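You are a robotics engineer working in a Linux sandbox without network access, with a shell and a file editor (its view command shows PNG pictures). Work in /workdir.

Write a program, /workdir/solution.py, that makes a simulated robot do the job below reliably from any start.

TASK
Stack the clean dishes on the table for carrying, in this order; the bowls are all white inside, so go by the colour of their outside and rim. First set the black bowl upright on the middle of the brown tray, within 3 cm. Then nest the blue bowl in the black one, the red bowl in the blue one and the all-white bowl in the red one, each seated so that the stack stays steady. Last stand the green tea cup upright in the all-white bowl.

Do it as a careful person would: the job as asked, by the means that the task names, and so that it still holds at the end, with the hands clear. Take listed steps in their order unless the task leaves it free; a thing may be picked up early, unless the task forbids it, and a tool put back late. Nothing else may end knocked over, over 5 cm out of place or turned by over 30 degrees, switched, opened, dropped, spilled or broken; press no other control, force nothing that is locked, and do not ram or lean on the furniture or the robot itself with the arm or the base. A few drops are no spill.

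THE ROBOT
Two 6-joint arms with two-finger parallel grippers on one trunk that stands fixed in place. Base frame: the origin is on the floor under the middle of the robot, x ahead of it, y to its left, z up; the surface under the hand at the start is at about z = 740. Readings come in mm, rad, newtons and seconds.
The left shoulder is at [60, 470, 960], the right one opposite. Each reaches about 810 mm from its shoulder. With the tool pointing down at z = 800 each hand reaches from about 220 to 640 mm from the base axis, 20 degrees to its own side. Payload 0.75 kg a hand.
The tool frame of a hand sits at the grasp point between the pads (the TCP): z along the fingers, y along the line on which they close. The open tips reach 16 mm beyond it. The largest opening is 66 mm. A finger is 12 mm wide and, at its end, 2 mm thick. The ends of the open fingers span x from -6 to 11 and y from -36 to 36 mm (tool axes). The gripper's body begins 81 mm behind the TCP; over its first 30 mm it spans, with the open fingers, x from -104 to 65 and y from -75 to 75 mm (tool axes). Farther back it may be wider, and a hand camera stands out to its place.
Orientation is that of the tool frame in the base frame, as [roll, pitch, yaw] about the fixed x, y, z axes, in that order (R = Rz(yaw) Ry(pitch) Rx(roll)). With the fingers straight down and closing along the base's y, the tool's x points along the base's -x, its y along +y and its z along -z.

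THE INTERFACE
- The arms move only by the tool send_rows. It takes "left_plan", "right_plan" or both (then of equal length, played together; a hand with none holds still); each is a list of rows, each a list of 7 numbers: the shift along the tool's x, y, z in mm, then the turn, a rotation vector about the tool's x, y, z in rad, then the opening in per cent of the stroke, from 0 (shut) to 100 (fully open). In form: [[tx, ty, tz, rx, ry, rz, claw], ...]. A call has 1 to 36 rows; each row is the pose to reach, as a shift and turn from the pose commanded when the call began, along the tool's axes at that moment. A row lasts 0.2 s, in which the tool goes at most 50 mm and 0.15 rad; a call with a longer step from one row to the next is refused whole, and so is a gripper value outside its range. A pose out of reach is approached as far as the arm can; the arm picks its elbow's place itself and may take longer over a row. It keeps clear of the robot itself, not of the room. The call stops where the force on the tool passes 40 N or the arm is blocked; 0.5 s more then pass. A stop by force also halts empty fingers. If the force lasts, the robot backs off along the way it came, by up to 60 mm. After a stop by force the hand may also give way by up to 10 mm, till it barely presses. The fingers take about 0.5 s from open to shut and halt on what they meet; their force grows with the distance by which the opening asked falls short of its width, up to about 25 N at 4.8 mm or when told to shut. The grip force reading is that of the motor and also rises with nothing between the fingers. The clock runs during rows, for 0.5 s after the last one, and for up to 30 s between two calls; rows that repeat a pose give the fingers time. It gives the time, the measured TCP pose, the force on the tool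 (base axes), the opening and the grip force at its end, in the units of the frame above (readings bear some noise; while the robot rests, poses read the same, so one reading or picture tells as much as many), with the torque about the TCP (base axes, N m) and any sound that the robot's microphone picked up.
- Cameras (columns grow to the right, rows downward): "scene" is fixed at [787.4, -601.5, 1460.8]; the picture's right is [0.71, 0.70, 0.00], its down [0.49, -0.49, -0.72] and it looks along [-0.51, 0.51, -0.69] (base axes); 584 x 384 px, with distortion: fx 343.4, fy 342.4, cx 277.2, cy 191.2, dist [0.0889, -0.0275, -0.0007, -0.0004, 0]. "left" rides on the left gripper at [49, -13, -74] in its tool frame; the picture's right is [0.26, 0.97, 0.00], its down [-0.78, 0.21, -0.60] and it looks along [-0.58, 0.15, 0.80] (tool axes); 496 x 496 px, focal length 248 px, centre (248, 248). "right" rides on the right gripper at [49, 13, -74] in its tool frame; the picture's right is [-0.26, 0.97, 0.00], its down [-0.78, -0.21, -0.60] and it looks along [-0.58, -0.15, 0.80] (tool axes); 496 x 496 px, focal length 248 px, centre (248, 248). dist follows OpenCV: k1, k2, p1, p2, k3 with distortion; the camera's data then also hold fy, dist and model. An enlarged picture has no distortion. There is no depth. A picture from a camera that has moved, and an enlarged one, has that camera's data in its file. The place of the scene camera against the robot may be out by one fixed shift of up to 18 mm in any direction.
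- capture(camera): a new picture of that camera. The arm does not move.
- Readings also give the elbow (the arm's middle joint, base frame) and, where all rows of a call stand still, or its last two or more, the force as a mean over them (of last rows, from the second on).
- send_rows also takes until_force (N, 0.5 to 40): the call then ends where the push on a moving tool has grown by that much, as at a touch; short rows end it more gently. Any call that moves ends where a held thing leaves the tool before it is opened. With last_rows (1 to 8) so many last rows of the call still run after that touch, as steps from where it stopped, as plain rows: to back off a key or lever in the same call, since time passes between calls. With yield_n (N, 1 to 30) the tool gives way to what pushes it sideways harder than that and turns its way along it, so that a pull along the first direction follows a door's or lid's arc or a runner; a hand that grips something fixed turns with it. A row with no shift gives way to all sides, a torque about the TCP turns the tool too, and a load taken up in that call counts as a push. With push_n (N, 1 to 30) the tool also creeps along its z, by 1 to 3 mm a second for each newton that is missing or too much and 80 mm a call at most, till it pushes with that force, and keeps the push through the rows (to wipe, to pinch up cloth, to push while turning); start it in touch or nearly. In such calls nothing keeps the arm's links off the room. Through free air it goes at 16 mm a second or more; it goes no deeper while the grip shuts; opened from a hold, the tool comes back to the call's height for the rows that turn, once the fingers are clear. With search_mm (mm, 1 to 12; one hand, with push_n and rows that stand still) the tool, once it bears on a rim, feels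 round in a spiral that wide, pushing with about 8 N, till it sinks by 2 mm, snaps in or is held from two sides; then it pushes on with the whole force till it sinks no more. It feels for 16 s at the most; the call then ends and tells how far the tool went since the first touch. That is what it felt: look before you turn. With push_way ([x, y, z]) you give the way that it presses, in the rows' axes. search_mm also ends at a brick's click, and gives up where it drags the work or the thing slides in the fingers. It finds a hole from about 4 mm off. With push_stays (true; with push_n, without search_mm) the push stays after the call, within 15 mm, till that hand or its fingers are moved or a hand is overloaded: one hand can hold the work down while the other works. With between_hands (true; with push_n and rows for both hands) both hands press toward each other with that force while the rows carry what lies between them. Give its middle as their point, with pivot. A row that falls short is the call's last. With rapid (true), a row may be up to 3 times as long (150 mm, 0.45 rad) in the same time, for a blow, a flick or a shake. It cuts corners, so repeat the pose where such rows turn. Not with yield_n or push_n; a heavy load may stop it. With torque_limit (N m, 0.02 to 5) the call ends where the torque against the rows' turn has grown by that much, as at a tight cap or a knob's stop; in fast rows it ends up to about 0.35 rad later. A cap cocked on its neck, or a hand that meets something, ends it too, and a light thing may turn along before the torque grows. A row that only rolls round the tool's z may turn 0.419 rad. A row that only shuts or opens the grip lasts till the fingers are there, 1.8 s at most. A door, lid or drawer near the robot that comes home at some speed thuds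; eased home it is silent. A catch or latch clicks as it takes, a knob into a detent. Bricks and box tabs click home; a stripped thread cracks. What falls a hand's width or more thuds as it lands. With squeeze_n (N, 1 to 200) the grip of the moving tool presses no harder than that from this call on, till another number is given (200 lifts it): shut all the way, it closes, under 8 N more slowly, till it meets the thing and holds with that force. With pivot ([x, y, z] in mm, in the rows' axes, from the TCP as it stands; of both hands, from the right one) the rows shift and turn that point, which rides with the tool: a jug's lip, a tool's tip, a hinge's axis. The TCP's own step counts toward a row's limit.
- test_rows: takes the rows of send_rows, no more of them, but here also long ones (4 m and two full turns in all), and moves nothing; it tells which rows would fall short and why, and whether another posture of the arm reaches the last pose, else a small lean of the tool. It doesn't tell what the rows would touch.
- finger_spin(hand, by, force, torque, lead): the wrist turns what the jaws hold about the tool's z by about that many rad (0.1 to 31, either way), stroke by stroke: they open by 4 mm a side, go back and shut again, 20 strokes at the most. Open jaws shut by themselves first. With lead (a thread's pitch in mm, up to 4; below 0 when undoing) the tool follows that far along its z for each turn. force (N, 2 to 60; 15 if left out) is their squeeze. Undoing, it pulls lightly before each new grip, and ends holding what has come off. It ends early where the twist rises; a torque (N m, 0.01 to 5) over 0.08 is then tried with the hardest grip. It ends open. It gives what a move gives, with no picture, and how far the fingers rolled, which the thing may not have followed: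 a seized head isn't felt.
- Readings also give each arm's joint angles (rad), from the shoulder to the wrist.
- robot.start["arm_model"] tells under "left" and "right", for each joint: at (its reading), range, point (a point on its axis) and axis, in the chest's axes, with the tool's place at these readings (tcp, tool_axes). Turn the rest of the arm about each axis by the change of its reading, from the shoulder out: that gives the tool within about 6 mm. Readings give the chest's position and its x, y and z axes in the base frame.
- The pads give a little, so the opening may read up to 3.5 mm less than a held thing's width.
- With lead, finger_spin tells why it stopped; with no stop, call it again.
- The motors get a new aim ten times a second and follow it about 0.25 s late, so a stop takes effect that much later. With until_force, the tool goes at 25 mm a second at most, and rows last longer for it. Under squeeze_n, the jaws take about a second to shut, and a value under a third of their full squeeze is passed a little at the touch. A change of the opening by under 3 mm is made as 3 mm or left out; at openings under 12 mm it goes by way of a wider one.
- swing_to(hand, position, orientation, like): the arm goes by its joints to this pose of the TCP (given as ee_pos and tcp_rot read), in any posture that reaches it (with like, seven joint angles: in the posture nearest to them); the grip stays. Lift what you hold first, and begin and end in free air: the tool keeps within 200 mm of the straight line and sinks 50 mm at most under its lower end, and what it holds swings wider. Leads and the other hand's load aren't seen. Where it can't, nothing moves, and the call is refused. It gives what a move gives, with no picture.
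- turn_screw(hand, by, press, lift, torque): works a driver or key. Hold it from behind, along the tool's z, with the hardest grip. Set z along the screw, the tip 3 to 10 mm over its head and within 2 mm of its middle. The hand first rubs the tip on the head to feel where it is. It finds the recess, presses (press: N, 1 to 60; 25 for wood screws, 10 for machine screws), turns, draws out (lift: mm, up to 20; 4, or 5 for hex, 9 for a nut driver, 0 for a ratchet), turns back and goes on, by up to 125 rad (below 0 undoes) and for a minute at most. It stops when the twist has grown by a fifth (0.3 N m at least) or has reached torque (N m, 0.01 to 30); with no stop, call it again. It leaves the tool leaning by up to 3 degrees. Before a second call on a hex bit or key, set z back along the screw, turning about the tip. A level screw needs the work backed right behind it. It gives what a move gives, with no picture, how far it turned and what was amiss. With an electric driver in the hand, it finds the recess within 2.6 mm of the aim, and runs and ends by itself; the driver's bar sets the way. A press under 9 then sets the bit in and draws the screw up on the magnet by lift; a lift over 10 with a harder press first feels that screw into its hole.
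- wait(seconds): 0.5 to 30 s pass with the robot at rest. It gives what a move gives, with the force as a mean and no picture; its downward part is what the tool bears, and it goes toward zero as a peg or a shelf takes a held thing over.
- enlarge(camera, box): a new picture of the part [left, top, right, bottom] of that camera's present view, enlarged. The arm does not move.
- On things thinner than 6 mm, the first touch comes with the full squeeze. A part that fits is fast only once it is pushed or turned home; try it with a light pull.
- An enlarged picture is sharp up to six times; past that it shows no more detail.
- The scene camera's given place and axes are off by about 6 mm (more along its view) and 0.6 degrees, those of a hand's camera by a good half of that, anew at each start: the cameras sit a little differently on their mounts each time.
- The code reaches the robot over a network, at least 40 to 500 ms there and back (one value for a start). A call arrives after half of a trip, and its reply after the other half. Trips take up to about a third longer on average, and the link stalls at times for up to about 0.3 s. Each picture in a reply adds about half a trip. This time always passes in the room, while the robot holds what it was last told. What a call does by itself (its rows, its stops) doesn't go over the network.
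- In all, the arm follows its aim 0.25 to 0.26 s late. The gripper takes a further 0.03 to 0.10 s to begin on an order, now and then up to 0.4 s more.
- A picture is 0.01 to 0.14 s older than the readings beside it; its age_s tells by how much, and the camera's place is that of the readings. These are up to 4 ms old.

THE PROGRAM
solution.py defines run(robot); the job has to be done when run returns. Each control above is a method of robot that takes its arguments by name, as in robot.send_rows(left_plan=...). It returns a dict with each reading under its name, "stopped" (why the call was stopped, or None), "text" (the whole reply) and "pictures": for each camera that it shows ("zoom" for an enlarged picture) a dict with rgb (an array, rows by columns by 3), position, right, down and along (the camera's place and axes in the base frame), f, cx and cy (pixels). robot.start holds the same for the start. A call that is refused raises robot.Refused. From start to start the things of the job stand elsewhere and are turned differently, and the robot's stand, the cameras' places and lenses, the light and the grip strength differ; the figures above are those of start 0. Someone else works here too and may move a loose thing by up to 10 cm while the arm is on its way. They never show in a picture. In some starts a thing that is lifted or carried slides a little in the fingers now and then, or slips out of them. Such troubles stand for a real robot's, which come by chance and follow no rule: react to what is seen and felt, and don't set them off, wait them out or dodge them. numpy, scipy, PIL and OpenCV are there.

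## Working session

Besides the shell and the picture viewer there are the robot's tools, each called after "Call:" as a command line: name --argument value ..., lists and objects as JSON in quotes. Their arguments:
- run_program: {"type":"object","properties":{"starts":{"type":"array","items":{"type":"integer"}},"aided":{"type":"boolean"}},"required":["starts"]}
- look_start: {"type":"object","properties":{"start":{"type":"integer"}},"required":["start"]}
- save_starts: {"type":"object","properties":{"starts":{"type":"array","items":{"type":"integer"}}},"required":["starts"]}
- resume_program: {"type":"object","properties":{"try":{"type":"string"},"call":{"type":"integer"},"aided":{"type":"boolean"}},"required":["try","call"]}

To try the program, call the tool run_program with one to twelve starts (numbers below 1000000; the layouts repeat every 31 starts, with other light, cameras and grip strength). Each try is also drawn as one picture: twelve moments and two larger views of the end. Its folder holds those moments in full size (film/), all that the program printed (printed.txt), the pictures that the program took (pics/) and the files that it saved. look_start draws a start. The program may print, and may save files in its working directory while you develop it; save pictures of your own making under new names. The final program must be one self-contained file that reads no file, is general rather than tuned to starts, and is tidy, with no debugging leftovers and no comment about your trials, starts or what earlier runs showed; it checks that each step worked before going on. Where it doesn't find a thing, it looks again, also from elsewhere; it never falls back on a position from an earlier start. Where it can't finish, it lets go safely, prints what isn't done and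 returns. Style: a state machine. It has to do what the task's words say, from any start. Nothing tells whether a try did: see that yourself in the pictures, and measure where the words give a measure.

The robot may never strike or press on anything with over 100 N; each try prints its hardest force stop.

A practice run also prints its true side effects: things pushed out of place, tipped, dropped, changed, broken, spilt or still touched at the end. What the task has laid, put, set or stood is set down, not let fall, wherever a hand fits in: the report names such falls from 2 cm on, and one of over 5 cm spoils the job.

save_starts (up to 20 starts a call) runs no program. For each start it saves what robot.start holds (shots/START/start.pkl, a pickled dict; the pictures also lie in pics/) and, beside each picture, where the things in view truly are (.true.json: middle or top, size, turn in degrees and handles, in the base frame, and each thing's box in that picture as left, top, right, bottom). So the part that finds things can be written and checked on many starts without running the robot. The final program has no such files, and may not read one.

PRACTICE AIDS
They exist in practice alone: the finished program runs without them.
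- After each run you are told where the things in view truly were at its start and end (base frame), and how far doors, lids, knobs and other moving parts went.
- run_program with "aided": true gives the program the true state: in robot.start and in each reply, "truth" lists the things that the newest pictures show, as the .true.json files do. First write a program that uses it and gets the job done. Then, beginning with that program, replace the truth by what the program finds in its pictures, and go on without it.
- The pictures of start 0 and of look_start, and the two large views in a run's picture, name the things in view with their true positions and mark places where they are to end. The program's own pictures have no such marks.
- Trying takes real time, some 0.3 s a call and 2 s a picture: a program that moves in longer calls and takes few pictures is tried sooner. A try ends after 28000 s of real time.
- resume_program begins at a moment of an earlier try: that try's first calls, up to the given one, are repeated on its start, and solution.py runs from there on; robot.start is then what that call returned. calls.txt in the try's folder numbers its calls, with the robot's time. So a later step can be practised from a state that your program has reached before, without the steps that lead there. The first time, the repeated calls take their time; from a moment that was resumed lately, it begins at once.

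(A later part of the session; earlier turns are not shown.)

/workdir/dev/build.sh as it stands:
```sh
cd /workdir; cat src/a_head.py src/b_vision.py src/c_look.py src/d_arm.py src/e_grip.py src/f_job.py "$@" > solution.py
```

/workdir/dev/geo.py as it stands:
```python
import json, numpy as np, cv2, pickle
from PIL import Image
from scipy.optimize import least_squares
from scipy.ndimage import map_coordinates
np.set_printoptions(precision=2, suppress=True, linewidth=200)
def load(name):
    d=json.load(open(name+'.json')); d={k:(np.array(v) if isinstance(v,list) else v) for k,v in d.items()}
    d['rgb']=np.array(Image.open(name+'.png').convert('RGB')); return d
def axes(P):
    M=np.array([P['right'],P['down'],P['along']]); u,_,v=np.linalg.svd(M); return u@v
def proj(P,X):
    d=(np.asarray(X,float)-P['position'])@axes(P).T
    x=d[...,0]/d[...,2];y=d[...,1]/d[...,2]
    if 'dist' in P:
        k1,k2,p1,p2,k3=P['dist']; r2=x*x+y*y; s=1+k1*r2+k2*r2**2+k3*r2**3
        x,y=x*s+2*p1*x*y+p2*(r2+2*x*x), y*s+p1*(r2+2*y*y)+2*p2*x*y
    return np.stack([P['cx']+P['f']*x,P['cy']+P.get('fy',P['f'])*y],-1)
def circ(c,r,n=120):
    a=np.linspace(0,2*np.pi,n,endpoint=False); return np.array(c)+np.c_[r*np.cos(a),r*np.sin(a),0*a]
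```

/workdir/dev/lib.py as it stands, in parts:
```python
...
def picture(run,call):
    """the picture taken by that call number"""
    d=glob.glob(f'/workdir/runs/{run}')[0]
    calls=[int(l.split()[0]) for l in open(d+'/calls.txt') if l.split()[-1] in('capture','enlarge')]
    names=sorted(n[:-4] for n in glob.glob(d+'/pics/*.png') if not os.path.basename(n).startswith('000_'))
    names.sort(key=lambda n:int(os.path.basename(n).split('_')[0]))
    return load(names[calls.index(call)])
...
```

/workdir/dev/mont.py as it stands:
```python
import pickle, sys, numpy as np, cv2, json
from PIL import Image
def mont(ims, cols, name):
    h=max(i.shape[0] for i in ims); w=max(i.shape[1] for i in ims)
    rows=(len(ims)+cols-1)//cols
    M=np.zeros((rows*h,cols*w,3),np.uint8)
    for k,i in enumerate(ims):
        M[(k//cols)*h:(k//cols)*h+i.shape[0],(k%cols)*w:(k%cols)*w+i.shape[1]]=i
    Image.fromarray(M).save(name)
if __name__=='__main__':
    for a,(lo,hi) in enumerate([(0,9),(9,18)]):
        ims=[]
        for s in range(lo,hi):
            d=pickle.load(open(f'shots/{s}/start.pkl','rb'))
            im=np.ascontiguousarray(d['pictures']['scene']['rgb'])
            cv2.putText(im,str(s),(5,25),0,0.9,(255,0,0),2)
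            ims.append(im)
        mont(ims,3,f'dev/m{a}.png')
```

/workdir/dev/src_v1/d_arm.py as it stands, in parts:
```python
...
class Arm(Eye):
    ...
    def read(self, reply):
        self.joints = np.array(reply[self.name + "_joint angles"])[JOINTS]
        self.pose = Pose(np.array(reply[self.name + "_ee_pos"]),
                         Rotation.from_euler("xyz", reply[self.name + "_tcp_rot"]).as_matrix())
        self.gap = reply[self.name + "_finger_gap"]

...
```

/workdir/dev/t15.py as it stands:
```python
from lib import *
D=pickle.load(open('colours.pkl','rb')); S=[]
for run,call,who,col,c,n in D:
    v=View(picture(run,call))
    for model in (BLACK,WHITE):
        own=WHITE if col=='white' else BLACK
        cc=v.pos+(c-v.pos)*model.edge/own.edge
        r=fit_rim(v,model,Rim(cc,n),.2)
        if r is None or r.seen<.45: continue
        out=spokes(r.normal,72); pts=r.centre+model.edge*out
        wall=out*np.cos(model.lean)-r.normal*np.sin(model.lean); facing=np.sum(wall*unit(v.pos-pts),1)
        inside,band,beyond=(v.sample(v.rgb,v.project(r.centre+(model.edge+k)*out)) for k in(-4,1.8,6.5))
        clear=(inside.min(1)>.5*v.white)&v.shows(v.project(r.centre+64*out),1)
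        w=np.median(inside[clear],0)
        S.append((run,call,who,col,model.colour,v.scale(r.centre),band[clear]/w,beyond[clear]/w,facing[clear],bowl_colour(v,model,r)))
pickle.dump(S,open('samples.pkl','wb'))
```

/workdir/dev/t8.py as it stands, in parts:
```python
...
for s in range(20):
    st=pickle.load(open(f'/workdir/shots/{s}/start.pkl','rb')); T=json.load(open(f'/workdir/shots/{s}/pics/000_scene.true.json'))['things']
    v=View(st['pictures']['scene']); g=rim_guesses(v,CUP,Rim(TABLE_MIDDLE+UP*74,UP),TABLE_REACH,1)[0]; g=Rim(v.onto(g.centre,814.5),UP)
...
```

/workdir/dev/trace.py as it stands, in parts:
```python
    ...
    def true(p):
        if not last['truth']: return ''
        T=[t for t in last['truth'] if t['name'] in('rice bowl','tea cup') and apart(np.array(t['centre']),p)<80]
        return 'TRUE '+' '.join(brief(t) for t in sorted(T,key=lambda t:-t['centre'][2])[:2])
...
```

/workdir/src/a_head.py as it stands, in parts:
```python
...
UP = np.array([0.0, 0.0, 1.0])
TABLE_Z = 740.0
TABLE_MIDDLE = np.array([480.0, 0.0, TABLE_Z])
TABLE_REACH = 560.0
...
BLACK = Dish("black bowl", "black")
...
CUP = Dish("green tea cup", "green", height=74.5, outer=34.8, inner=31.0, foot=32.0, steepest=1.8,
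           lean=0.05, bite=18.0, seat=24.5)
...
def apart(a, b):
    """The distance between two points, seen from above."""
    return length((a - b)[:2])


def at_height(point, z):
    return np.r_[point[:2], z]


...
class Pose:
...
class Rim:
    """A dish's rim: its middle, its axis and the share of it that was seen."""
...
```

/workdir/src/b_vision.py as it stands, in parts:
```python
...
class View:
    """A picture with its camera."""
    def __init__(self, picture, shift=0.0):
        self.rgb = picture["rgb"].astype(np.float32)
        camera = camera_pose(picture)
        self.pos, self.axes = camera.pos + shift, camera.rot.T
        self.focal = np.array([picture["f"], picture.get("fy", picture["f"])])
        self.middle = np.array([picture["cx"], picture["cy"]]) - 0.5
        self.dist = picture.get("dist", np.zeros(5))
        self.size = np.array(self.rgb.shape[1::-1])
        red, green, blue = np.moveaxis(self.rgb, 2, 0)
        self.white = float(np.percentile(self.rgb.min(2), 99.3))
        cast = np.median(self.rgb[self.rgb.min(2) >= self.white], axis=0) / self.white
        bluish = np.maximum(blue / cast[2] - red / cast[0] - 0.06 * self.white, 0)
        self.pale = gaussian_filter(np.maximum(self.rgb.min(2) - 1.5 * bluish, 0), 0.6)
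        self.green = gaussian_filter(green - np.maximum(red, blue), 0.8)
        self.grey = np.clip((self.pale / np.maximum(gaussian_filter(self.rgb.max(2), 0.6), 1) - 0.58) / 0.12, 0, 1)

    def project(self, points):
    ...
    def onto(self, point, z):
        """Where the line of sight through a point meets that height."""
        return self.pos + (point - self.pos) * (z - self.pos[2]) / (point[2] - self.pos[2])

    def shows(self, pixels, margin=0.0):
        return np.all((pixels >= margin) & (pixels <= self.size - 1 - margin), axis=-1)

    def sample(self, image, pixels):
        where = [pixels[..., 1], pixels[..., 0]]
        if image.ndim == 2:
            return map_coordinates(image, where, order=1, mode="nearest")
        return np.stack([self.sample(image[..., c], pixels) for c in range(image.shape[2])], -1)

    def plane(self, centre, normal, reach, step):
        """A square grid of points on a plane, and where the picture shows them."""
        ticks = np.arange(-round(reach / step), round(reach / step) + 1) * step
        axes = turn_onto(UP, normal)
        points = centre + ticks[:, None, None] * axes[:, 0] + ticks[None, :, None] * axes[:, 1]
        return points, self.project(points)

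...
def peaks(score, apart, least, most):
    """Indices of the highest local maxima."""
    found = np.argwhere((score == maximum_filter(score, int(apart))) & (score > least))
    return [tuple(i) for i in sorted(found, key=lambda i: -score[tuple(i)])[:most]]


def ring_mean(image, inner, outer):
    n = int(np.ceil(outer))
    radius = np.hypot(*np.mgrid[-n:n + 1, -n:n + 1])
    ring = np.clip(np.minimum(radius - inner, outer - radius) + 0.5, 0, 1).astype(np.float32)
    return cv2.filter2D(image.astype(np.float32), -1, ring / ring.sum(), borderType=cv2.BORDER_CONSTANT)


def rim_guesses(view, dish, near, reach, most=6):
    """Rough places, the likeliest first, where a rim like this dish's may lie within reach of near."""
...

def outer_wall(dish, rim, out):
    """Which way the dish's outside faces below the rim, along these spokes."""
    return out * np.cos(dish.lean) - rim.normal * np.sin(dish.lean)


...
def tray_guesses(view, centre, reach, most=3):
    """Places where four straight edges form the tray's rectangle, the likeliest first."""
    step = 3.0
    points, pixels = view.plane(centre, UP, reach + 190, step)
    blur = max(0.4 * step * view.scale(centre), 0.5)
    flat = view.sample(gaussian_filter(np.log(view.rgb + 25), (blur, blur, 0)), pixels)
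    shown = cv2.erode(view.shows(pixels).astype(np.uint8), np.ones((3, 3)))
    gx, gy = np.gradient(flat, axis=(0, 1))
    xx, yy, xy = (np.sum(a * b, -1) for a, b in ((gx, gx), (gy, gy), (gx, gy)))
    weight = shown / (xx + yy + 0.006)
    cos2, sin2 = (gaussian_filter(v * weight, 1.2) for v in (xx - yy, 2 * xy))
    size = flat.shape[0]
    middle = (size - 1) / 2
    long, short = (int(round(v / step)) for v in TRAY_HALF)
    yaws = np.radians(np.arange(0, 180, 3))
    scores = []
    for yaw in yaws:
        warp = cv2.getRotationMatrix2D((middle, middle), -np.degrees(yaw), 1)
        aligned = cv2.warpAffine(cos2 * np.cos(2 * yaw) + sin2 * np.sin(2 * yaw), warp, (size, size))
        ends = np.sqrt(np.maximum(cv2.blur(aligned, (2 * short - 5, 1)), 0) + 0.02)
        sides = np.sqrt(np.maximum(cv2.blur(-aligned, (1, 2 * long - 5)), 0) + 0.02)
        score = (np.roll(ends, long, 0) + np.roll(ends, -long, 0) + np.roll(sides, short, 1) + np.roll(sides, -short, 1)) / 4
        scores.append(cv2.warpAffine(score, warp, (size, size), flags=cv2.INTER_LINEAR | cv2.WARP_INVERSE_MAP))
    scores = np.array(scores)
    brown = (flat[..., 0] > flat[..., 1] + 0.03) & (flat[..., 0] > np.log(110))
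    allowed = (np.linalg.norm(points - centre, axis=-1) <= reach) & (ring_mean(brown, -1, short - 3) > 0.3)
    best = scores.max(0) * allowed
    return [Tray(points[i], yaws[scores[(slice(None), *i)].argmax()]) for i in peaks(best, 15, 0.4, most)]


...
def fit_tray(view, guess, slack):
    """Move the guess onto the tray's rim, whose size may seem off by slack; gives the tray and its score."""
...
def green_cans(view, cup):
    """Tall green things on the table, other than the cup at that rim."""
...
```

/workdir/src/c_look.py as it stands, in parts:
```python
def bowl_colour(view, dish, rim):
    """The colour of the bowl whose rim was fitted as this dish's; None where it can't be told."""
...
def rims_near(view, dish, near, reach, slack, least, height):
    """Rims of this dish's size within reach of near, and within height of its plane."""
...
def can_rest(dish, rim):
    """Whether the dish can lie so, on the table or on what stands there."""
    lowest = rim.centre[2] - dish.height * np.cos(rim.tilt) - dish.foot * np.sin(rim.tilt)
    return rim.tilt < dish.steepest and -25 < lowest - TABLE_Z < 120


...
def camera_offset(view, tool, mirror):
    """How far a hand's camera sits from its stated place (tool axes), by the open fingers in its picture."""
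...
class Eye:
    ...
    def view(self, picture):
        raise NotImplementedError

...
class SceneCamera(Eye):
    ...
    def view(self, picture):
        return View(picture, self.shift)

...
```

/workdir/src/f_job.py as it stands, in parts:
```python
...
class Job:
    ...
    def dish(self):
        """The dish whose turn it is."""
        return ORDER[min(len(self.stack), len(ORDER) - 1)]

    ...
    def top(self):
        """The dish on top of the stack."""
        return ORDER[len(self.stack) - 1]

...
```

```bash
cd /workdir/dev; python3 t15.py | head -1 | cut -c1-1500; cd ..; python3 dev/t1.py 2>&1 | cut -c1-170 | head -40
```

```text
0 black 0.2 0.81 | tray [-2.  1.] -0.8 1.02 | blue 0.4 0.98 | red 0.2 0.83 | white 0.2 0.78 | green 0.3 0.95 | can 0.39
1 black 0.3 0.93 | tray [2. 1.] 0.8 1.01 | blue 0.5 0.88 | red 0.2 0.96 | white 0.6 0.93 | green 0.4 0.96
2 black 1.0 0.94 | tray [4. 2.] 1.0 1.03 | blue 0.6 0.81 | red 0.8 0.99 | white 0.7 0.93 | green 0.6 0.99 | can 0.35
4 black 0.6 0.92 | tray [-1.  1.] 0.8 1.00 | blue 0.9 0.97 | red 0.3 1.00 | white 0.5 0.88 | green 0.6 0.96
5 black 0.9 1.00 | tray [-1.  0.] 0.0 0.98 | blue 1.0 0.93 | red 0.7 0.99 | white 0.6 0.88 | green 0.1 0.97
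6 black 0.4 1.00 | tray [0. 1.] 0.0 0.95 | blue 0.2 0.76 | red 0.1 1.00 | white 0.1 0.93 | green 0.2 0.99
8 black 0.1 1.00 | tray [ 1. -0.] 1.0 0.81 | blue 0.2 0.94 | red 0.2 1.00 | white 0.1 0.92 | green 0.6 0.97 | can 0.30
12 black 0.3 0.77 | tray [-2.  0.] 0.2 0.99 | blue 0.4 0.88 | red 0.3 0.79 | white 0.2 0.93 | green 0.6 0.97 | can 0.32
13 black 0.8 0.92 | tray [-2.  1.] 0.0 1.01 | blue 0.2 0.78 | red 0.5 1.00 | white 0.4 0.94 | green 0.4 0.97
14 black 0.5 0.81 | tray [-2.  1.] -0.8 1.01 | blue 0.3 0.87 | red 0.6 0.82 | white 0.5 0.91 | green 0.9 0.94
15 black 0.7 0.97 | tray [ 0. -0.] 0.5 0.87 | blue 0.9 0.95 | red 0.6 0.99 | white 0.4 0.86 | green 0.3 0.96
17 black 0.4 0.91 | tray [-1.  1.] -0.5 1.00 | blue 0.8 0.99 | red 0.5 0.98 | white 0.2 1.00 | green 0.1 0.97 | can 0.38
[54.15 54.31 54.1  57.92 30.94  0.23] [0.05 0.09 0.05 0.04 0.03 0.06]
black [0.26 0.23 0.21 0.19] [0.49 0.38 0.34 0.52]
blue [0.39 0.56 0.87 0.5 ] [0.61 0.76 0.95 0.8 ]
red [0.91 0.31 0.25 0.2 ] [0.98 0.48 0.38 0.63]
white [0.32 0.2  0.16 0.02] [0.74 0.53 0.6  0.03]
whole pictures
0 bowl9:0.94 bowl10:1.00 bowl17:0.99 bowl16:0.99 tray48:0.37 cup21:0.90 -:0.26 -:0.50 | cup11:0.67 can55:0.29 can27:0.33 | tray14:0.97 -:0.54 tray61:0.40 1.5s
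1 bowl11:1.00 bowl9:0.91 bowl17:0.92 bowl13:1.00 -:0.34 cup55:0.24 cup43:0.23 cup5:0.24 | cup13:0.97 | tray13:0.99 -:0.65 tray58:0.61 1.4s
2 bowl16:0.97 bowl12:0.90 bowl7:0.97 bowl4:1.00 -:0.24 -:0.27 tray35:0.22 -:0.42 | cup7:0.76 can12:0.24 | tray10:1.02 -:0.62 tray33:0.56 1.5s
3 bowl17:0.94 bowl19:0.89 bowl30:0.81 bowl18:0.99 -:0.24 -:0.17 cup18:0.76 -:0.30 | cup20:0.93 | tray26:0.96 -:0.60 -:0.53 1.4s
4 bowl8:1.00 bowl5:0.94 bowl8:0.94 bowl5:0.89 cup4:0.61 -:0.21 - -:0.19 | cup6:0.37 -:0.21 -:0.19 | tray7:0.99 -:0.44 bowl67:0.32 1.4s
5 bowl18:0.92 bowl15:0.84 bowl17:0.89 bowl13:0.99 -:0.29 -:0.15 cup12:0.63 | cup13:0.92 | tray12:0.96 bowl54:0.48 bowl20:0.44 1.3s
6 bowl14:0.85 bowl17:1.00 bowl11:0.97 bowl18:0.88 tray65:0.36 -:0.26 -:0.08 tray64:0.13 | cup15:1.00 | tray15:0.92 -:0.45 tray59:0.54 1.4s
7 bowl15:0.76 bowl18:0.94 bowl15:0.97 bowl19:0.99 -:0.66 -:0.19 -:0.10 -:0.15 | cup17:0.55 can45:0.67 can41:0.38 | tray15:0.96 bowl26:0.46 bowl51:0.47 1.5s
8 bowl9:0.96 bowl10:1.00 bowl12:1.00 bowl11:0.99 -:0.31 can29:0.60 tray68:0.30 -:0.28 | cup10:0.67 | tray11:0.80 -:0.44 tray21:0.54 1.4s
9 bowl3:0.99 bowl4:1.00 bowl1:1.00 bowl1:0.97 -:0.51 tray54:0.24 -:0.18 cup7:0.85 | cup4:0.64 can17:0.33 can57:0.25 | tray2:1.01 -:0.55 bowl23:0.58 1.4s
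10 bowl12:0.97 bowl13:0.89 bowl10:1.00 bowl11:0.47 - - cup10:0.94 -:0.12 | cup11:0.97 | tray11:0.99 tray66:0.62 -:0.50 1.3s
11 bowl17:0.96 bowl12:0.99 bowl14:0.99 bowl17:0.92 tray47:0.23 -:0.38 cup57:0.31 -:0.49 | cup13:0.62 -:0.30 -:0.22 | tray15:0.96 -:0.61 -:0.59 1.4s
12 bowl30:0.97 bowl35:0.99 bowl22:0.88 bowl22:0.99 tray41:0.42 cup29:0.99 cup39:0.99 -:0.27 | cup23:0.65 can61:0.24 can23:0.28 | tray27:0.90 bowl64:0.47 tray35:0.50 1.4s
13 bowl16:0.97 bowl11:0.90 bowl13:0.94 bowl12:1.00 tray30:0.14 cup8:0.57 tray66:0.19 tray43:0.35 | cup13:0.97 | tray14:1.00 tray33:0.66 bowl49:0.46 1.3s
14 bowl14:0.97 bowl8:0.97 bowl14:0.94 bowl10:0.82 -:0.45 -:0.38 -:0.17 tray25:0.40 | cup11:0.69 -:0.27 -:0.22 | tray10:0.92 tray60:0.53 -:0.52 1.4s
15 bowl21:0.89 bowl17:1.00 bowl23:0.92 bowl18:0.94 cup12:0.62 -:0.20 -:0.23 -:0.09 | cup17:0.92 -:0.19 | tray15:0.84 bowl40:0.38 bowl48:0.42 1.3s
16 bowl36:0.96 bowl38:1.00 bowl36:0.93 bowl43:0.98 -:0.30 cup40:0.55 -:0.19 -:0.50 | cup35:0.62 -:0.21 | tray39:1.00 tray60:0.62 -:0.65 1.3s
17 bowl17:0.96 bowl17:1.00 bowl18:1.00 bowl18:0.94 - -:0.12 cup13:0.84 can66:0.51 | cup14:0.65 can41:0.29 can42:0.42 | tray17:1.03 bowl38:0.59 tray62:0.64 1.3s
18 bowl14:1.00 bowl25:0.99 bowl12:0.83 bowl4:0.93 tray65:0.37 -:0.17 tray31:0.17 -:0.18 | cup11:1.00 cup52:0.14 | tray13:0.93 -:0.43 bowl27:0.39 1.5s
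19 bowl12:0.97 bowl11:0.95 bowl4:0.86 bowl6:0.98 -:0.36 cup13:1.00 cup22:1.00 -:0.26 | cup9:0.58 -:0.27 -:0.28 | tray6:0.94 tray31:0.58 -:0.48 1.4s
```

```bash
cd /workdir/dev; head -14 ../runs/014_start35/trace.txt | cut -c1-200; head -16 ../runs/014_start35/calls.txt; python3 - <<'E'
from lib import *
for c in range(2,9):
    try: P=picture('014_start35',c)
    except Exception as e: print(c,e); continue
    v=View(P)
    d=v.axes[2]; 
    # centre of picture on plane
    ray=np.r_[(v.size/2-v.middle)/v.focal,1]@v.axes; p=v.pos+ray*(815-v.pos[2])/ray[2]
    for r in rims_near(v,BLACK,Rim(p,UP),70,.2,.3,80): print(c,r.centre,round(r.tilt,3),r.seen,bowl_colour(v,BLACK,r),can_rest(BLACK,r))
E
```

```text
offsets [array([-0.9,  2.3,  0.4]), array([ 2.4,  0.4, -0.6])]
SURVEY #0 t0
   #4 find_dishes black [316. 357. 806.] d[-9.  2. -9.] n0.4 s0.90  TRUE [315 346 771]t0y-174
   #5 find_dishes blue [ 313. -221.  813.] d[-2. -1. -2.] n0.2 s0.94  TRUE [ 310 -235  771]t0y-79
   #6 find_dishes red [613. 290. 805.] d[ -6.   1. -11.] n0.3 s0.95  TRUE [614 279 771]t0y131
   #7 find_dishes white [ 490. -194.  810.] d[-7. -4. -6.] n0.3 s0.90  TRUE [ 492 -206  771]t0y-20
   #8 find_dishes green [574. 115. 821.] d[-8. -0. -8.] n0.6 s0.79  TRUE [576 104 778]t0y-89
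SEARCH #8 t10
   #10 lying black at [316. 357. 800.] ['[317. 357. 801.] n[  1.   1. 100.] s0.88'] 0.2s TRUE [315 346 771]t0y-174
CHOOSE #19 t34
    black left az 246/121 f1 p0.00 c0.7 tray [310.6  54.1 760. ] cans [] shift [ 0.   0.  -6.6]
REACH #19 t34
   #21 reach black [317. 349. 802.] d[-0. -8.  1.] n1.1 s0.92  TRUE [315 346 771]t0y-174
STRADDLE #21 t38
1 4.9 s send_rows
2 9.5 s send_rows
3 9.9 s capture
4 10.6 s enlarge
5 11.2 s enlarge
6 11.8 s enlarge
7 12.4 s enlarge
8 13.5 s enlarge
9 14.6 s capture
10 15.4 s enlarge
11 21.3 s send_rows
12 21.7 s capture
13 22.7 s enlarge
14 23.2 s enlarge
15 23.9 s enlarge
16 27.8 s send_rows
2 2 is not in list
4 [315.72 357.49 806.11] 0.007 0.9027777777777778 black True
4 [315.74 357.48 806.13] 0.008 0.8958333333333334 black True
5 [ 312.89 -220.38  813.72] 0.004 0.9375 blue True
5 [ 312.89 -220.38  813.72] 0.004 0.9375 blue True
6 [612.77 290.03 804.76] 0.005 0.9513888888888888 red True
6 [612.78 290.03 804.77] 0.006 0.9513888888888888 red True
7 [ 526.6  -172.    855.46] 0.005 1.0 white True
7 [ 526.58 -172.01  855.44] 0.006 1.0 white True
```

```bash
cd /workdir/dev; python3 - <<'E'
from lib import *
v=View(picture('014_start35',3))
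print(tray_guesses(v,TABLE_MIDDLE+20*UP,400))
print(json.load(open('/workdir/shots/4/pics/000_scene.true.json'))['things'][1])
p=np.array([310.,45,750]); print(v.sample(v.rgb,v.project(p+np.array([[0,0,0],[40,0,0],[-40,0,0],[0,40,0],[0,-40,0],[200,0,0]]))),v.white)
Image.fromarray(v.rgb.astype(np.uint8)).resize((876,576)).save('m.png')
E
```

```text
[]
{'name': 'guest room tray', 'centre': [325.0, 47.0, 750.0], 'size': [300.0, 200.0, 20.0], 'yaw': -93.0, 'tilt': 0, 'foot_top_z': [740.0, 760.0], 'box': [204, 144, 350, 252]}
[[47.69 20.62  8.87]
 [40.93 17.48  8.83]
 [51.7  23.84 12.41]
 [46.02 19.22  8.52]
 [46.57 18.77  9.67]
 [54.43 35.32 25.9 ]] 80.0
```

View /workdir/dev/m.png

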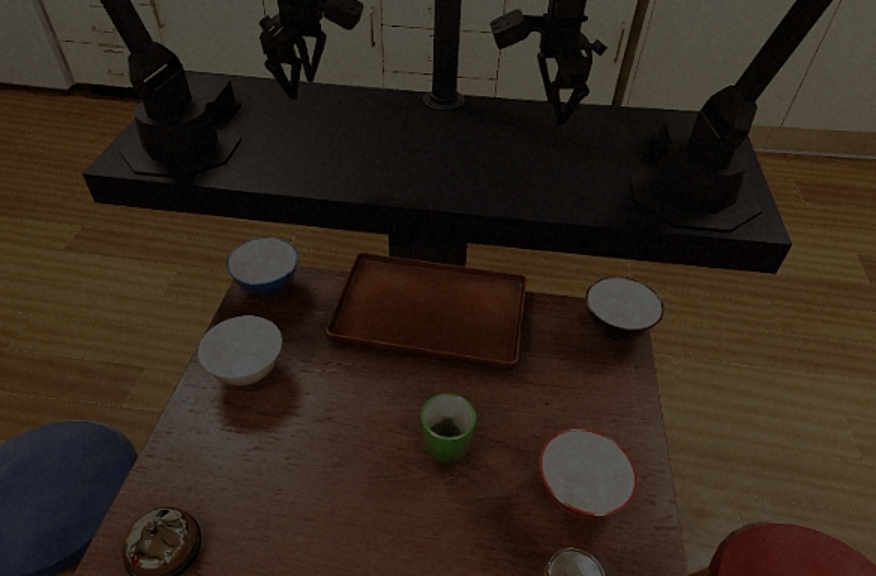

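Call:
save_starts --starts '[31,32,33,34,35,36,37,38,39,40,41,42,43,44,45,46,47,48,49,50]'

```text
shots/31: start.pkl, pics/000_scene.true.json, pics/000_right.true.json, pics/000_left.true.json
shots/32: start.pkl, pics/000_scene.true.json, pics/000_right.true.json, pics/000_left.true.json
shots/33: start.pkl, pics/000_scene.true.json, pics/000_right.true.json, pics/000_left.true.json
shots/34: start.pkl, pics/000_scene.true.json, pics/000_right.true.json, pics/000_left.true.json
shots/35: start.pkl, pics/000_scene.true.json, pics/000_right.true.json, pics/000_left.true.json
shots/36: start.pkl, pics/000_scene.true.json, pics/000_right.true.json, pics/000_left.true.json
shots/37: start.pkl, pics/000_scene.true.json, pics/000_right.true.json, pics/000_left.true.json
shots/38: start.pkl, pics/000_scene.true.json, pics/000_right.true.json, pics/000_left.true.json
shots/39: start.pkl, pics/000_scene.true.json, pics/000_right.true.json, pics/000_left.true.json
shots/40: start.pkl, pics/000_scene.true.json, pics/000_right.true.json, pics/000_left.true.json
shots/41: start.pkl, pics/000_scene.true.json, pics/000_right.true.json, pics/000_left.true.json
shots/42: start.pkl, pics/000_scene.true.json, pics/000_right.true.json, pics/000_left.true.json
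shots/43: start.pkl, pics/000_scene.true.json, pics/000_right.true.json, pics/000_left.true.json
shots/44: start.pkl, pics/000_scene.true.json, pics/000_right.true.json, pics/000_left.true.json
shots/45: start.pkl, pics/000_scene.true.json, pics/000_right.true.json, pics/000_left.true.json
shots/46: start.pkl, pics/000_scene.true.json, pics/000_right.true.json, pics/000_left.true.json
shots/47: start.pkl, pics/000_scene.true.json, pics/000_right.true.json, pics/000_left.true.json
shots/48: start.pkl, pics/000_scene.true.json, pics/000_right.true.json, pics/000_left.true.json
shots/49: start.pkl, pics/000_scene.true.json, pics/000_right.true.json, pics/000_left.true.json
shots/50: start.pkl, pics/000_scene.true.json, pics/000_right.true.json, pics/000_left.true.json
```

Call:
save_starts --starts '[62,63,64,65,66,67,68,69,70,71,72,73,74,75,76,77,78,79,80,81]'

```text
shots/62: start.pkl, pics/000_scene.true.json, pics/000_right.true.json, pics/000_left.true.json
shots/63: start.pkl, pics/000_scene.true.json, pics/000_right.true.json, pics/000_left.true.json
shots/64: start.pkl, pics/000_scene.true.json, pics/000_right.true.json, pics/000_left.true.json
shots/65: start.pkl, pics/000_scene.true.json, pics/000_right.true.json, pics/000_left.true.json
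shots/66: start.pkl, pics/000_scene.true.json, pics/000_right.true.json, pics/000_left.true.json
shots/67: start.pkl, pics/000_scene.true.json, pics/000_right.true.json, pics/000_left.true.json
shots/68: start.pkl, pics/000_scene.true.json, pics/000_right.true.json, pics/000_left.true.json
shots/69: start.pkl, pics/000_scene.true.json, pics/000_right.true.json, pics/000_left.true.json
shots/70: start.pkl, pics/000_scene.true.json, pics/000_right.true.json, pics/000_left.true.json
shots/71: start.pkl, pics/000_scene.true.json, pics/000_right.true.json, pics/000_left.true.json
shots/72: start.pkl, pics/000_scene.true.json, pics/000_right.true.json, pics/000_left.true.json
shots/73: start.pkl, pics/000_scene.true.json, pics/000_right.true.json, pics/000_left.true.json
shots/74: start.pkl, pics/000_scene.true.json, pics/000_right.true.json, pics/000_left.true.json
shots/75: start.pkl, pics/000_scene.true.json, pics/000_right.true.json, pics/000_left.true.json
shots/76: start.pkl, pics/000_scene.true.json, pics/000_right.true.json, pics/000_left.true.json
shots/77: start.pkl, pics/000_scene.true.json, pics/000_right.true.json, pics/000_left.true.json
shots/78: start.pkl, pics/000_scene.true.json, pics/000_right.true.json, pics/000_left.true.json
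shots/79: start.pkl, pics/000_scene.true.json, pics/000_right.true.json, pics/000_left.true.json
shots/80: start.pkl, pics/000_scene.true.json, pics/000_right.true.json, pics/000_left.true.json
shots/81: start.pkl, pics/000_scene.true.json, pics/000_right.true.json, pics/000_left.true.json
```

Call:
save_starts --starts '[93,94,95,96,97,98,99,100,101,102,103,104,105,106,107,108,109,110,111,112]'

```text
shots/93: start.pkl, pics/000_scene.true.json, pics/000_right.true.json, pics/000_left.true.json
shots/94: start.pkl, pics/000_scene.true.json, pics/000_right.true.json, pics/000_left.true.json
shots/95: start.pkl, pics/000_scene.true.json, pics/000_right.true.json, pics/000_left.true.json
shots/96: start.pkl, pics/000_scene.true.json, pics/000_right.true.json, pics/000_left.true.json
shots/97: start.pkl, pics/000_scene.true.json, pics/000_right.true.json, pics/000_left.true.json
shots/98: start.pkl, pics/000_scene.true.json, pics/000_right.true.json, pics/000_left.true.json
shots/99: start.pkl, pics/000_scene.true.json, pics/000_right.true.json, pics/000_left.true.json
shots/100: start.pkl, pics/000_scene.true.json, pics/000_right.true.json, pics/000_left.true.json
shots/101: start.pkl, pics/000_scene.true.json, pics/000_right.true.json, pics/000_left.true.json
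shots/102: start.pkl, pics/000_scene.true.json, pics/000_right.true.json, pics/000_left.true.json
shots/103: start.pkl, pics/000_scene.true.json, pics/000_right.true.json, pics/000_left.true.json
shots/104: start.pkl, pics/000_scene.true.json, pics/000_right.true.json, pics/000_left.true.json
shots/105: start.pkl, pics/000_scene.true.json, pics/000_right.true.json, pics/000_left.true.json
shots/106: start.pkl, pics/000_scene.true.json, pics/000_right.true.json, pics/000_left.true.json
shots/107: start.pkl, pics/000_scene.true.json, pics/000_right.true.json, pics/000_left.true.json
shots/108: start.pkl, pics/000_scene.true.json, pics/000_right.true.json, pics/000_left.true.json
shots/109: start.pkl, pics/000_scene.true.json, pics/000_right.true.json, pics/000_left.true.json
shots/110: start.pkl, pics/000_scene.true.json, pics/000_right.true.json, pics/000_left.true.json
shots/111: start.pkl, pics/000_scene.true.json, pics/000_right.true.json, pics/000_left.true.json
shots/112: start.pkl, pics/000_scene.true.json, pics/000_right.true.json, pics/000_left.true.json
```

```bash
cd /workdir/dev; python3 - <<'E'
from lib import *
starts=sorted(int(d.split('/')[-1]) for d in glob.glob('/workdir/shots/*'))
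rows=[]
for s in starts:
    st=pickle.load(open(f'/workdir/shots/{s}/start.pkl','rb')); o=[]
    for c in('scene','left','right'):
        rgb=st['pictures'][c]['rgb'].astype(np.float32); w=np.percentile(rgb.min(2),99.3); col=np.median(rgb[rgb.min(2)>=w],0)
        g=rgb.mean(2); noise=np.median(np.abs(cv2.Laplacian(g,-1)))
        o+=[*col,np.median(g),noise]
    rows.append([s]+o)
R=np.array(rows); np.set_printoptions(precision=0,suppress=True,linewidth=200,threshold=9999)
R=R[np.argsort(R[:,4])]
print(R[:22]); print(R[-6:]); print(np.percentile(R,[0,10,50,90,100],axis=0))
ims=[]
for s in list(R[:8,0].astype(int))+list(R[-4:,0].astype(int)):
    im=np.ascontiguousarray(cv2.resize(pickle.load(open(f'/workdir/shots/{s}/start.pkl','rb'))['pictures']['scene']['rgb'],(390,256),interpolation=cv2.INTER_AREA)); cv2.putText(im,str(s),(4,18),0,.6,(0,255,0),2); ims.append(im)
mont(ims,4,'m.png')
E
```

```text
[[ 35.  86.  85.  81.  42.   4. 255. 255. 254. 138.   4. 230. 222. 217. 111.   4.]
 [108. 231. 223. 218.  94.   3. 240. 239. 249. 118.   2. 255. 255. 255. 121.   3.]
 [ 13. 255. 247. 230.  97.   4. 230. 226. 214. 103.   3. 248. 243. 234. 108.   3.]
 [ 63. 240. 233. 226.  99.   5. 255. 255. 255. 118.   5. 255. 255. 255. 143.   3.]
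 [  1. 251. 242. 234. 100.   5. 255. 255. 255. 124.   4. 255. 255. 255. 139.   4.]
 [ 46. 248. 243. 236. 100.   3. 255. 255. 255. 155.   4. 254. 245. 239. 114.   5.]
 [ 93. 235. 233. 229. 101.   4. 239. 240. 240. 103.   3. 248. 243. 238. 114.   4.]
 [ 69. 248. 240. 231. 104.   3. 255. 255. 251. 118.   4. 255. 253. 249. 117.   3.]
 [ 48. 241. 230. 216. 105.   5. 245. 245. 240. 127.   4. 242. 239. 236. 114.   3.]
 [ 38. 255. 252. 238. 105.   4. 255. 253. 245. 119.   3. 236. 228. 224. 103.   5.]
 [ 43. 253. 237. 224. 107.   5. 239. 234. 227. 113.   4. 255. 255. 243. 123.   6.]
 [109. 244. 247. 244. 107.   3. 250. 255. 255. 121.   3. 240. 233. 235. 120.   5.]
 [ 32. 253. 248. 242. 110.   3. 252. 241. 232. 120.   4. 235. 227. 222. 130.   5.]
 [112. 222. 213. 207. 112.   5. 255. 255. 255. 110.   3. 252. 250. 251. 116.   5.]
 [ 79. 200. 203. 202. 113.   3. 255. 255. 255. 147.   4. 255. 255. 255. 160.   6.]
 [ 42. 218. 215. 215. 115.   6. 255. 255. 255. 162.   4. 255. 255. 255. 167.   3.]
 [ 40. 250. 243. 239. 115.   3. 255. 255. 249. 133.   4. 254. 255. 253. 137.   4.]
 [ 73. 251. 247. 239. 116.   4. 255. 255. 255. 146.   4. 255. 255. 255. 140.   3.]
 [ 65. 237. 239. 237. 116.   4. 229. 224. 217. 108.   4. 238. 236. 224. 115.   5.]
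 [ 68. 222. 220. 214. 117.   3. 248. 237. 222. 130.   6. 252. 255. 254. 115.   4.]
 [ 64. 255. 255. 246. 120.   5. 231. 223. 214. 105.   5. 252. 250. 240. 122.   3.]
 [111. 253. 242. 235. 121.   3. 253. 245. 237. 131.   6. 249. 247. 240. 123.   3.]]
[[  8. 255. 254. 246. 162.   7. 255. 255. 255. 146.   3. 255. 255. 255. 158.   3.]
 [ 66. 254. 251. 248. 163.   4. 254. 252. 250. 144.   4. 255. 255. 255. 146.   3.]
 [ 72. 240. 255. 255. 165.   5. 253. 255. 255. 152.   5. 232. 233. 236. 148.   5.]
 [ 39. 255. 255. 255. 168.   5. 255. 255. 255. 179.   4. 237. 237. 237. 146.   4.]
 [ 97. 255. 255. 255. 171.   4. 255. 255. 255. 160.   4. 255. 255. 255. 142.   2.]
 [ 74. 255. 255. 255. 185.   6. 255. 255. 255. 165.   3. 255. 255. 251. 142.   3.]]
[[  0.  86.  85.  81.  42.   2. 206. 198. 182.  98.   2. 213. 201. 190.  91.   2.]
 [  8. 237. 233. 224. 105.   3. 236. 235. 227. 110.   3. 231. 228. 224. 111.   3.]
 [ 56. 255. 252. 246. 136.   5. 255. 253. 246. 131.   4. 254. 253. 248. 131.   4.]
 [104. 255. 255. 255. 158.   6. 255. 255. 255. 153.   6. 255. 255. 255. 152.   6.]
 [112. 255. 255. 255. 185.   7. 255. 255. 255. 179.   6. 255. 255. 255. 173.   7.]]
```

View /workdir/dev/m.png

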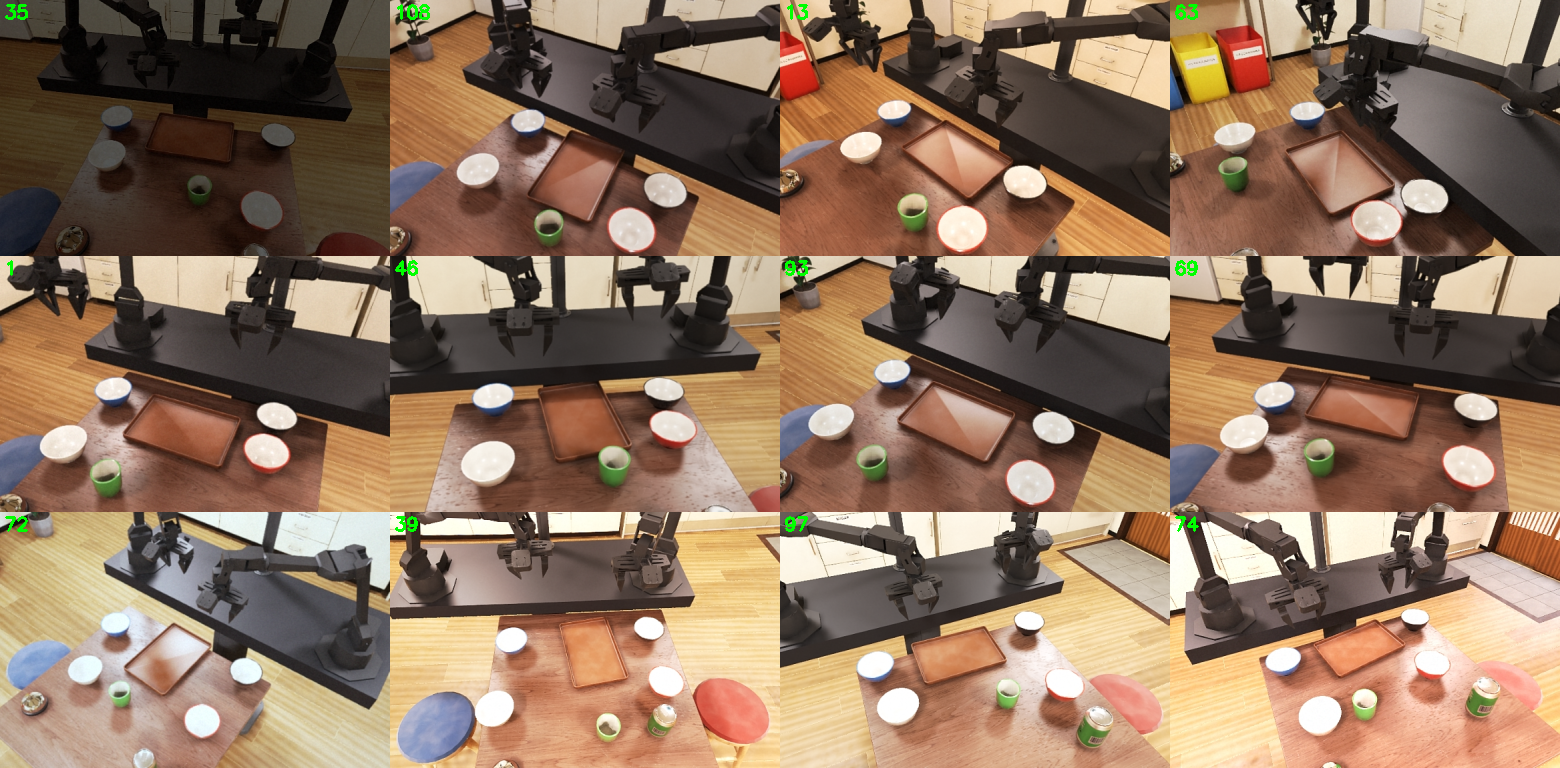

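```bash
cd /workdir; python3 - <<'E'
p='src/b_vision.py'; s=open(p).read()
s=s.replace("""        self.rgb = picture["rgb"].astype(np.float32)
""","""        gain = np.clip(210 / (np.percentile(picture["rgb"].max(2), 99.5) + 1), 1, 6)
        self.rgb = (gain * picture["rgb"]).astype(np.float32)
""")
open(p,'w').write(s)
E
cd dev; cat > t22.py <<'E'
from lib import *
starts=sorted(int(d.split('/')[-1]) for d in glob.glob('/workdir/shots/*'))
for s in starts[int(sys.argv[1])::2]:
    st=pickle.load(open(f'/workdir/shots/{s}/start.pkl','rb')); v=View(st['pictures']['scene']); T=json.load(open(f'/workdir/shots/{s}/pics/000_scene.true.json'))['things']
    o=[]
    G={d:[v.onto(g.centre,TABLE_Z+d.height) for g in rim_guesses(v,d,Rim(TABLE_MIDDLE+UP*d.height,UP),TABLE_REACH,7)] for d in(BLACK,CUP)}
    TG=tray_guesses(v,TABLE_MIDDLE+UP*20,400)
    cup=None
    for t in T:
        c=np.array(t['centre']); 
        if t['name']=='rice bowl': L=G[BLACK]
        elif t['name']=='tea cup': L=G[CUP]; cup=Rim(at_height(c,814),UP)
        elif 'tray' in t['name']: L=[g.centre for g in TG]
        else: continue
        r=[i for i,p in enumerate(L) if apart(p,c)<55]
        if not r or r[0]>(4 if t['name']=='rice bowl' else 2 if t['name']=='tea cup' else 0): o.append((t['name'],r,t['box']))
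        if 'tray' in t['name'] and r:
            tr,sc=fit_tray(v,TG[r[0]],12)
            if sc<.8: o.append(('tray score',round(sc,2)))
    if sum(t['name']=='rice bowl' for t in T)<4 or cup is None: o.append('not all in view')
    can=[np.array(t['centre']) for t in T if 'can' in t['name']]; cans=green_cans(v,cup)
    if cans and (not can or apart(cans[0].top,can[0])>45): o.append(('false can',cans[0].top.round(),can))
    if can and not cans and v.shows(v.project(can[0]),10): o.append(('can missed',can))
    offs=[camera_offset(View(dict(st['pictures'][h])),Pose(np.array(st[h+'_ee_pos']),Rotation.from_euler('xyz',st[h+'_tcp_rot']).as_matrix()),m) for h,m in(('left',1),('right',-1))]
    if any(x is None for x in offs): o.append(('offset',[x is not None for x in offs]))
    if o: print(s,o,flush=True)
E
(python3 t22.py 0 > /tmp/a.txt & python3 t22.py 1 > /tmp/b.txt; wait); cat /tmp/a.txt /tmp/b.txt | sort -n
```

```text
4 [('false can', array([768., 232., 862.]), [])]
11 [('false can', array([672., 128., 862.]), [])]
14 [('false can', array([736., 320., 862.]), [])]
15 [('false can', array([712., 192., 862.]), [])]
16 [('false can', array([712.,  80., 862.]), [])]
19 [('false can', array([720., 184., 862.]), [])]
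46 [('tray score', np.float64(0.77))]
70 [('can missed', [array([670., 350., 801.])])]
72 [('rice bowl', [], [151, 150, 195, 188]), ('false can', array([ 664., -120.,  862.]), [])]
74 [('rice bowl', [], [365, 207, 421, 251])]
76 [('false can', array([712., 328., 862.]), [])]
81 [('can missed', [array([720., 200., 801.])])]
97 [('false can', array([744., 240., 862.]), [])]
100 [('false can', array([696., 200., 862.]), [])]
101 [('false can', array([656., 352., 862.]), [])]
107 [('false can', array([712., 304., 862.]), [])]
110 [('false can', array([720., 304., 862.]), [])]
111 [('false can', array([696., 312., 862.]), [])]
```

```bash
cd /workdir/dev; python3 - <<'E'
from lib import *
ims=[]
for s in (72,74):
    st=pickle.load(open(f'/workdir/shots/{s}/start.pkl','rb')); v=View(st['pictures']['scene']); print(v.white)
    im=np.ascontiguousarray(np.clip(v.rgb,0,255).astype(np.uint8))
    for i,g in enumerate(rim_guesses(v,BLACK,Rim(TABLE_MIDDLE+UP*60,UP),TABLE_REACH,12)):
        cv2.putText(im,str(i),tuple(v.project(g.centre).astype(int).tolist()),0,.5,(255,0,0),2)
    m=np.clip((v.pale/v.white-.5)/.25,0,1)
    ims+=[im,np.repeat((m*255).astype(np.uint8)[...,None],3,2)]
mont(ims,2,'m.png')
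E
```

```text
239.0
255.0
```

View /workdir/dev/m.png

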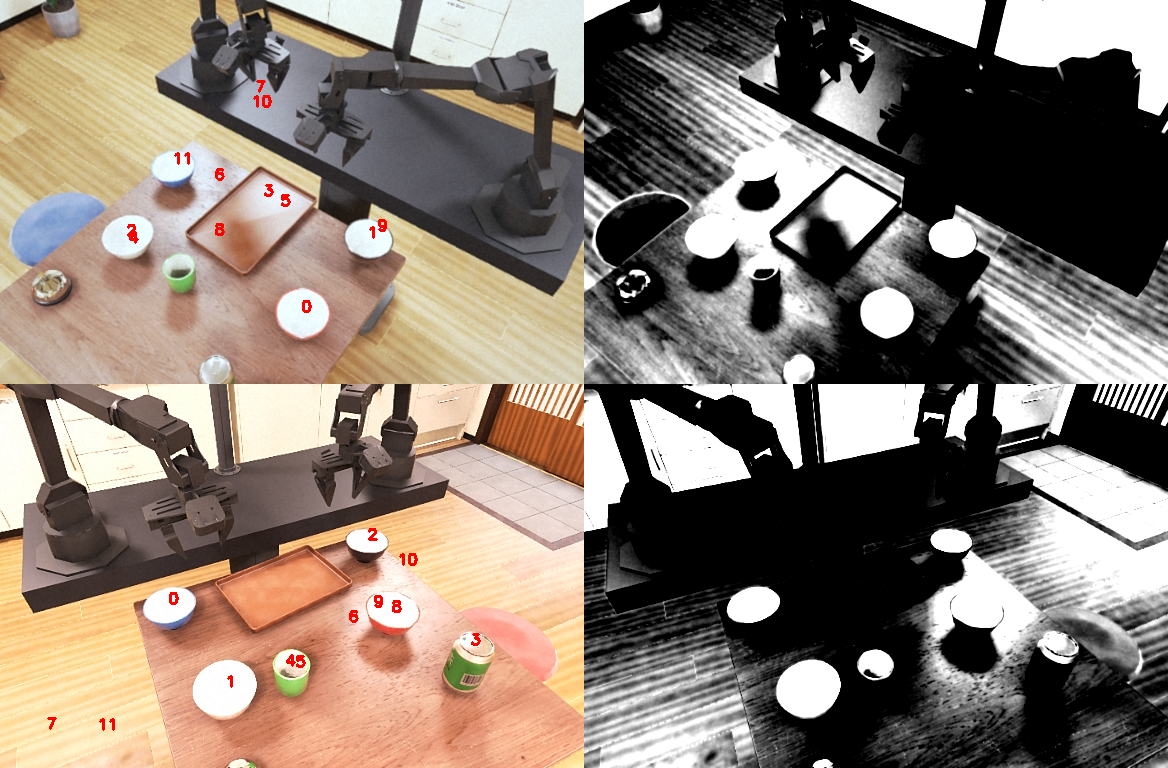

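```bash
cd /workdir; python3 - <<'E'
p='src/b_vision.py'; s=open(p).read()
old=s[s.index("def ring_mean("):s.index("def outer_wall(")]
new='''def ring_mean(image, inner, outer, weight=lambda azimuth: 1.0):
    """The mean of the image over a ring round each pixel."""
    n = int(np.ceil(outer))
    x, y = np.mgrid[-n:n + 1, -n:n + 1]
    ring = np.clip(np.minimum(np.hypot(x, y) - inner, outer - np.hypot(x, y)) + 0.5, 0, 1)
    kernel = ring * weight(np.arctan2(y, x)) / ring.sum()
    return cv2.filter2D(image.astype(np.float32), -1, kernel.astype(np.float32), borderType=cv2.BORDER_CONSTANT)


def edge_directions(flat, shown, faint):
    """Cosine and sine of twice the direction of the image's slope; they fade where the slope is faint."""
    gx, gy = np.gradient(np.atleast_3d(flat), axis=(0, 1))
    xx, yy, xy = (np.sum(a * b, -1) for a, b in ((gx, gx), (gy, gy), (gx, gy)))
    weight = cv2.erode(shown.astype(np.uint8), np.ones((3, 3))) / (xx + yy + faint)
    return (xx - yy) * weight, 2 * xy * weight


def rim_guesses(view, dish, near, reach, most=6):
    """Rough places, the likeliest first, where a rim like this dish's may lie within reach of near."""
    step = dish.edge / 20
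    points, pixels = view.plane(near.centre, near.normal, reach + 1.6 * dish.edge, step)
    shown = view.shows(pixels)
    sizes = np.array([0.82, 0.88, 0.94, 1.0, 1.06, 1.13, 1.2])
    if dish.is_cup:
        green = np.clip((view.sample(view.green, pixels) + 8) / 25, 0, 1) * shown
        scores = [ring_mean(green, r, 1.14 * r) - ring_mean(green, 0.5 * r, 0.92 * r) for r in 20 * sizes]
    else:
        pale = view.sample(view.pale, pixels) / view.white
        white = np.clip((pale - 0.5) / 0.25, 0, 1) * shown
        cos2, sin2 = edge_directions(pale, shown, FAINT)
        scores = []
        for r in 20 * sizes:
            inside, outside = ring_mean(white, 0.75 * r, 0.97 * r), ring_mean(white, 1.03 * r, 1.22 * r)
            roundness = (ring_mean(cos2, r - 1, r + 1, lambda azimuth: np.cos(2 * azimuth))
                         + ring_mean(sin2, r - 1, r + 1, lambda azimuth: np.sin(2 * azimuth)))
            scores.append(AREA * (inside - outside) + (1 - AREA) * inside * roundness)
    scores = np.array(scores) * (np.linalg.norm(points - near.centre, axis=-1) <= reach)
    size = sizes[scores.argmax(0)]
    return [Rim(view.pos + (points[i] - view.pos) / size[i], near.normal)
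            for i in peaks(scores.max(0), 9, LEAST, most)]
FAINT,AREA,LEAST=0.002,0.4,0.14


'''
s=s.replace(old,new)
s=s.replace("""    shown = cv2.erode(view.shows(pixels).astype(np.uint8), np.ones((3, 3)))
    gx, gy = np.gradient(flat, axis=(0, 1))
    xx, yy, xy = (np.sum(a * b, -1) for a, b in ((gx, gx), (gy, gy), (gx, gy)))
    weight = shown / (xx + yy + 0.006)
    cos2, sin2 = (gaussian_filter(v * weight, 1.2) for v in (xx - yy, 2 * xy))
""","""    cos2, sin2 = (gaussian_filter(v, 1.2) for v in edge_directions(flat, view.shows(pixels), 0.006))
""")
open(p,'w').write(s)
E
cd dev; cat > t23.py <<'E'
import lib
from lib import *
starts=sorted(int(d.split('/')[-1]) for d in glob.glob('/workdir/shots/*'))
V=[(s,View(pickle.load(open(f'/workdir/shots/{s}/start.pkl','rb'))['pictures']['scene']),json.load(open(f'/workdir/shots/{s}/pics/000_scene.true.json'))['things']) for s in starts]
for lib.FAINT,lib.AREA in eval(sys.argv[1]):
    worst=[]
    for s,v,T in V:
        L=[v.onto(g.centre,TABLE_Z+60) for g in rim_guesses(v,BLACK,Rim(TABLE_MIDDLE+UP*60,UP),TABLE_REACH,14)]
        w=0
        for t in T:
            if t['name']=='rice bowl':
                r=[i for i,p in enumerate(L) if apart(p,np.array(t['centre']))<55]; w=max(w,r[0] if r else 99)
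        if w>3: worst.append((s,w))
    print(lib.FAINT,lib.AREA,worst,flush=True)
E
(python3 t23.py "[(.002,.4),(.002,.2),(.0005,.3)]" > /tmp/a.txt & python3 t23.py "[(.002,.0),(.006,.3),(.002,.6)]" > /tmp/b.txt; wait); cat /tmp/a.txt /tmp/b.txt
```

```text
0.002 0.4 []
0.002 0.2 []
0.0005 0.3 []
0.002 0.0 []
0.006 0.3 []
0.002 0.6 []
```

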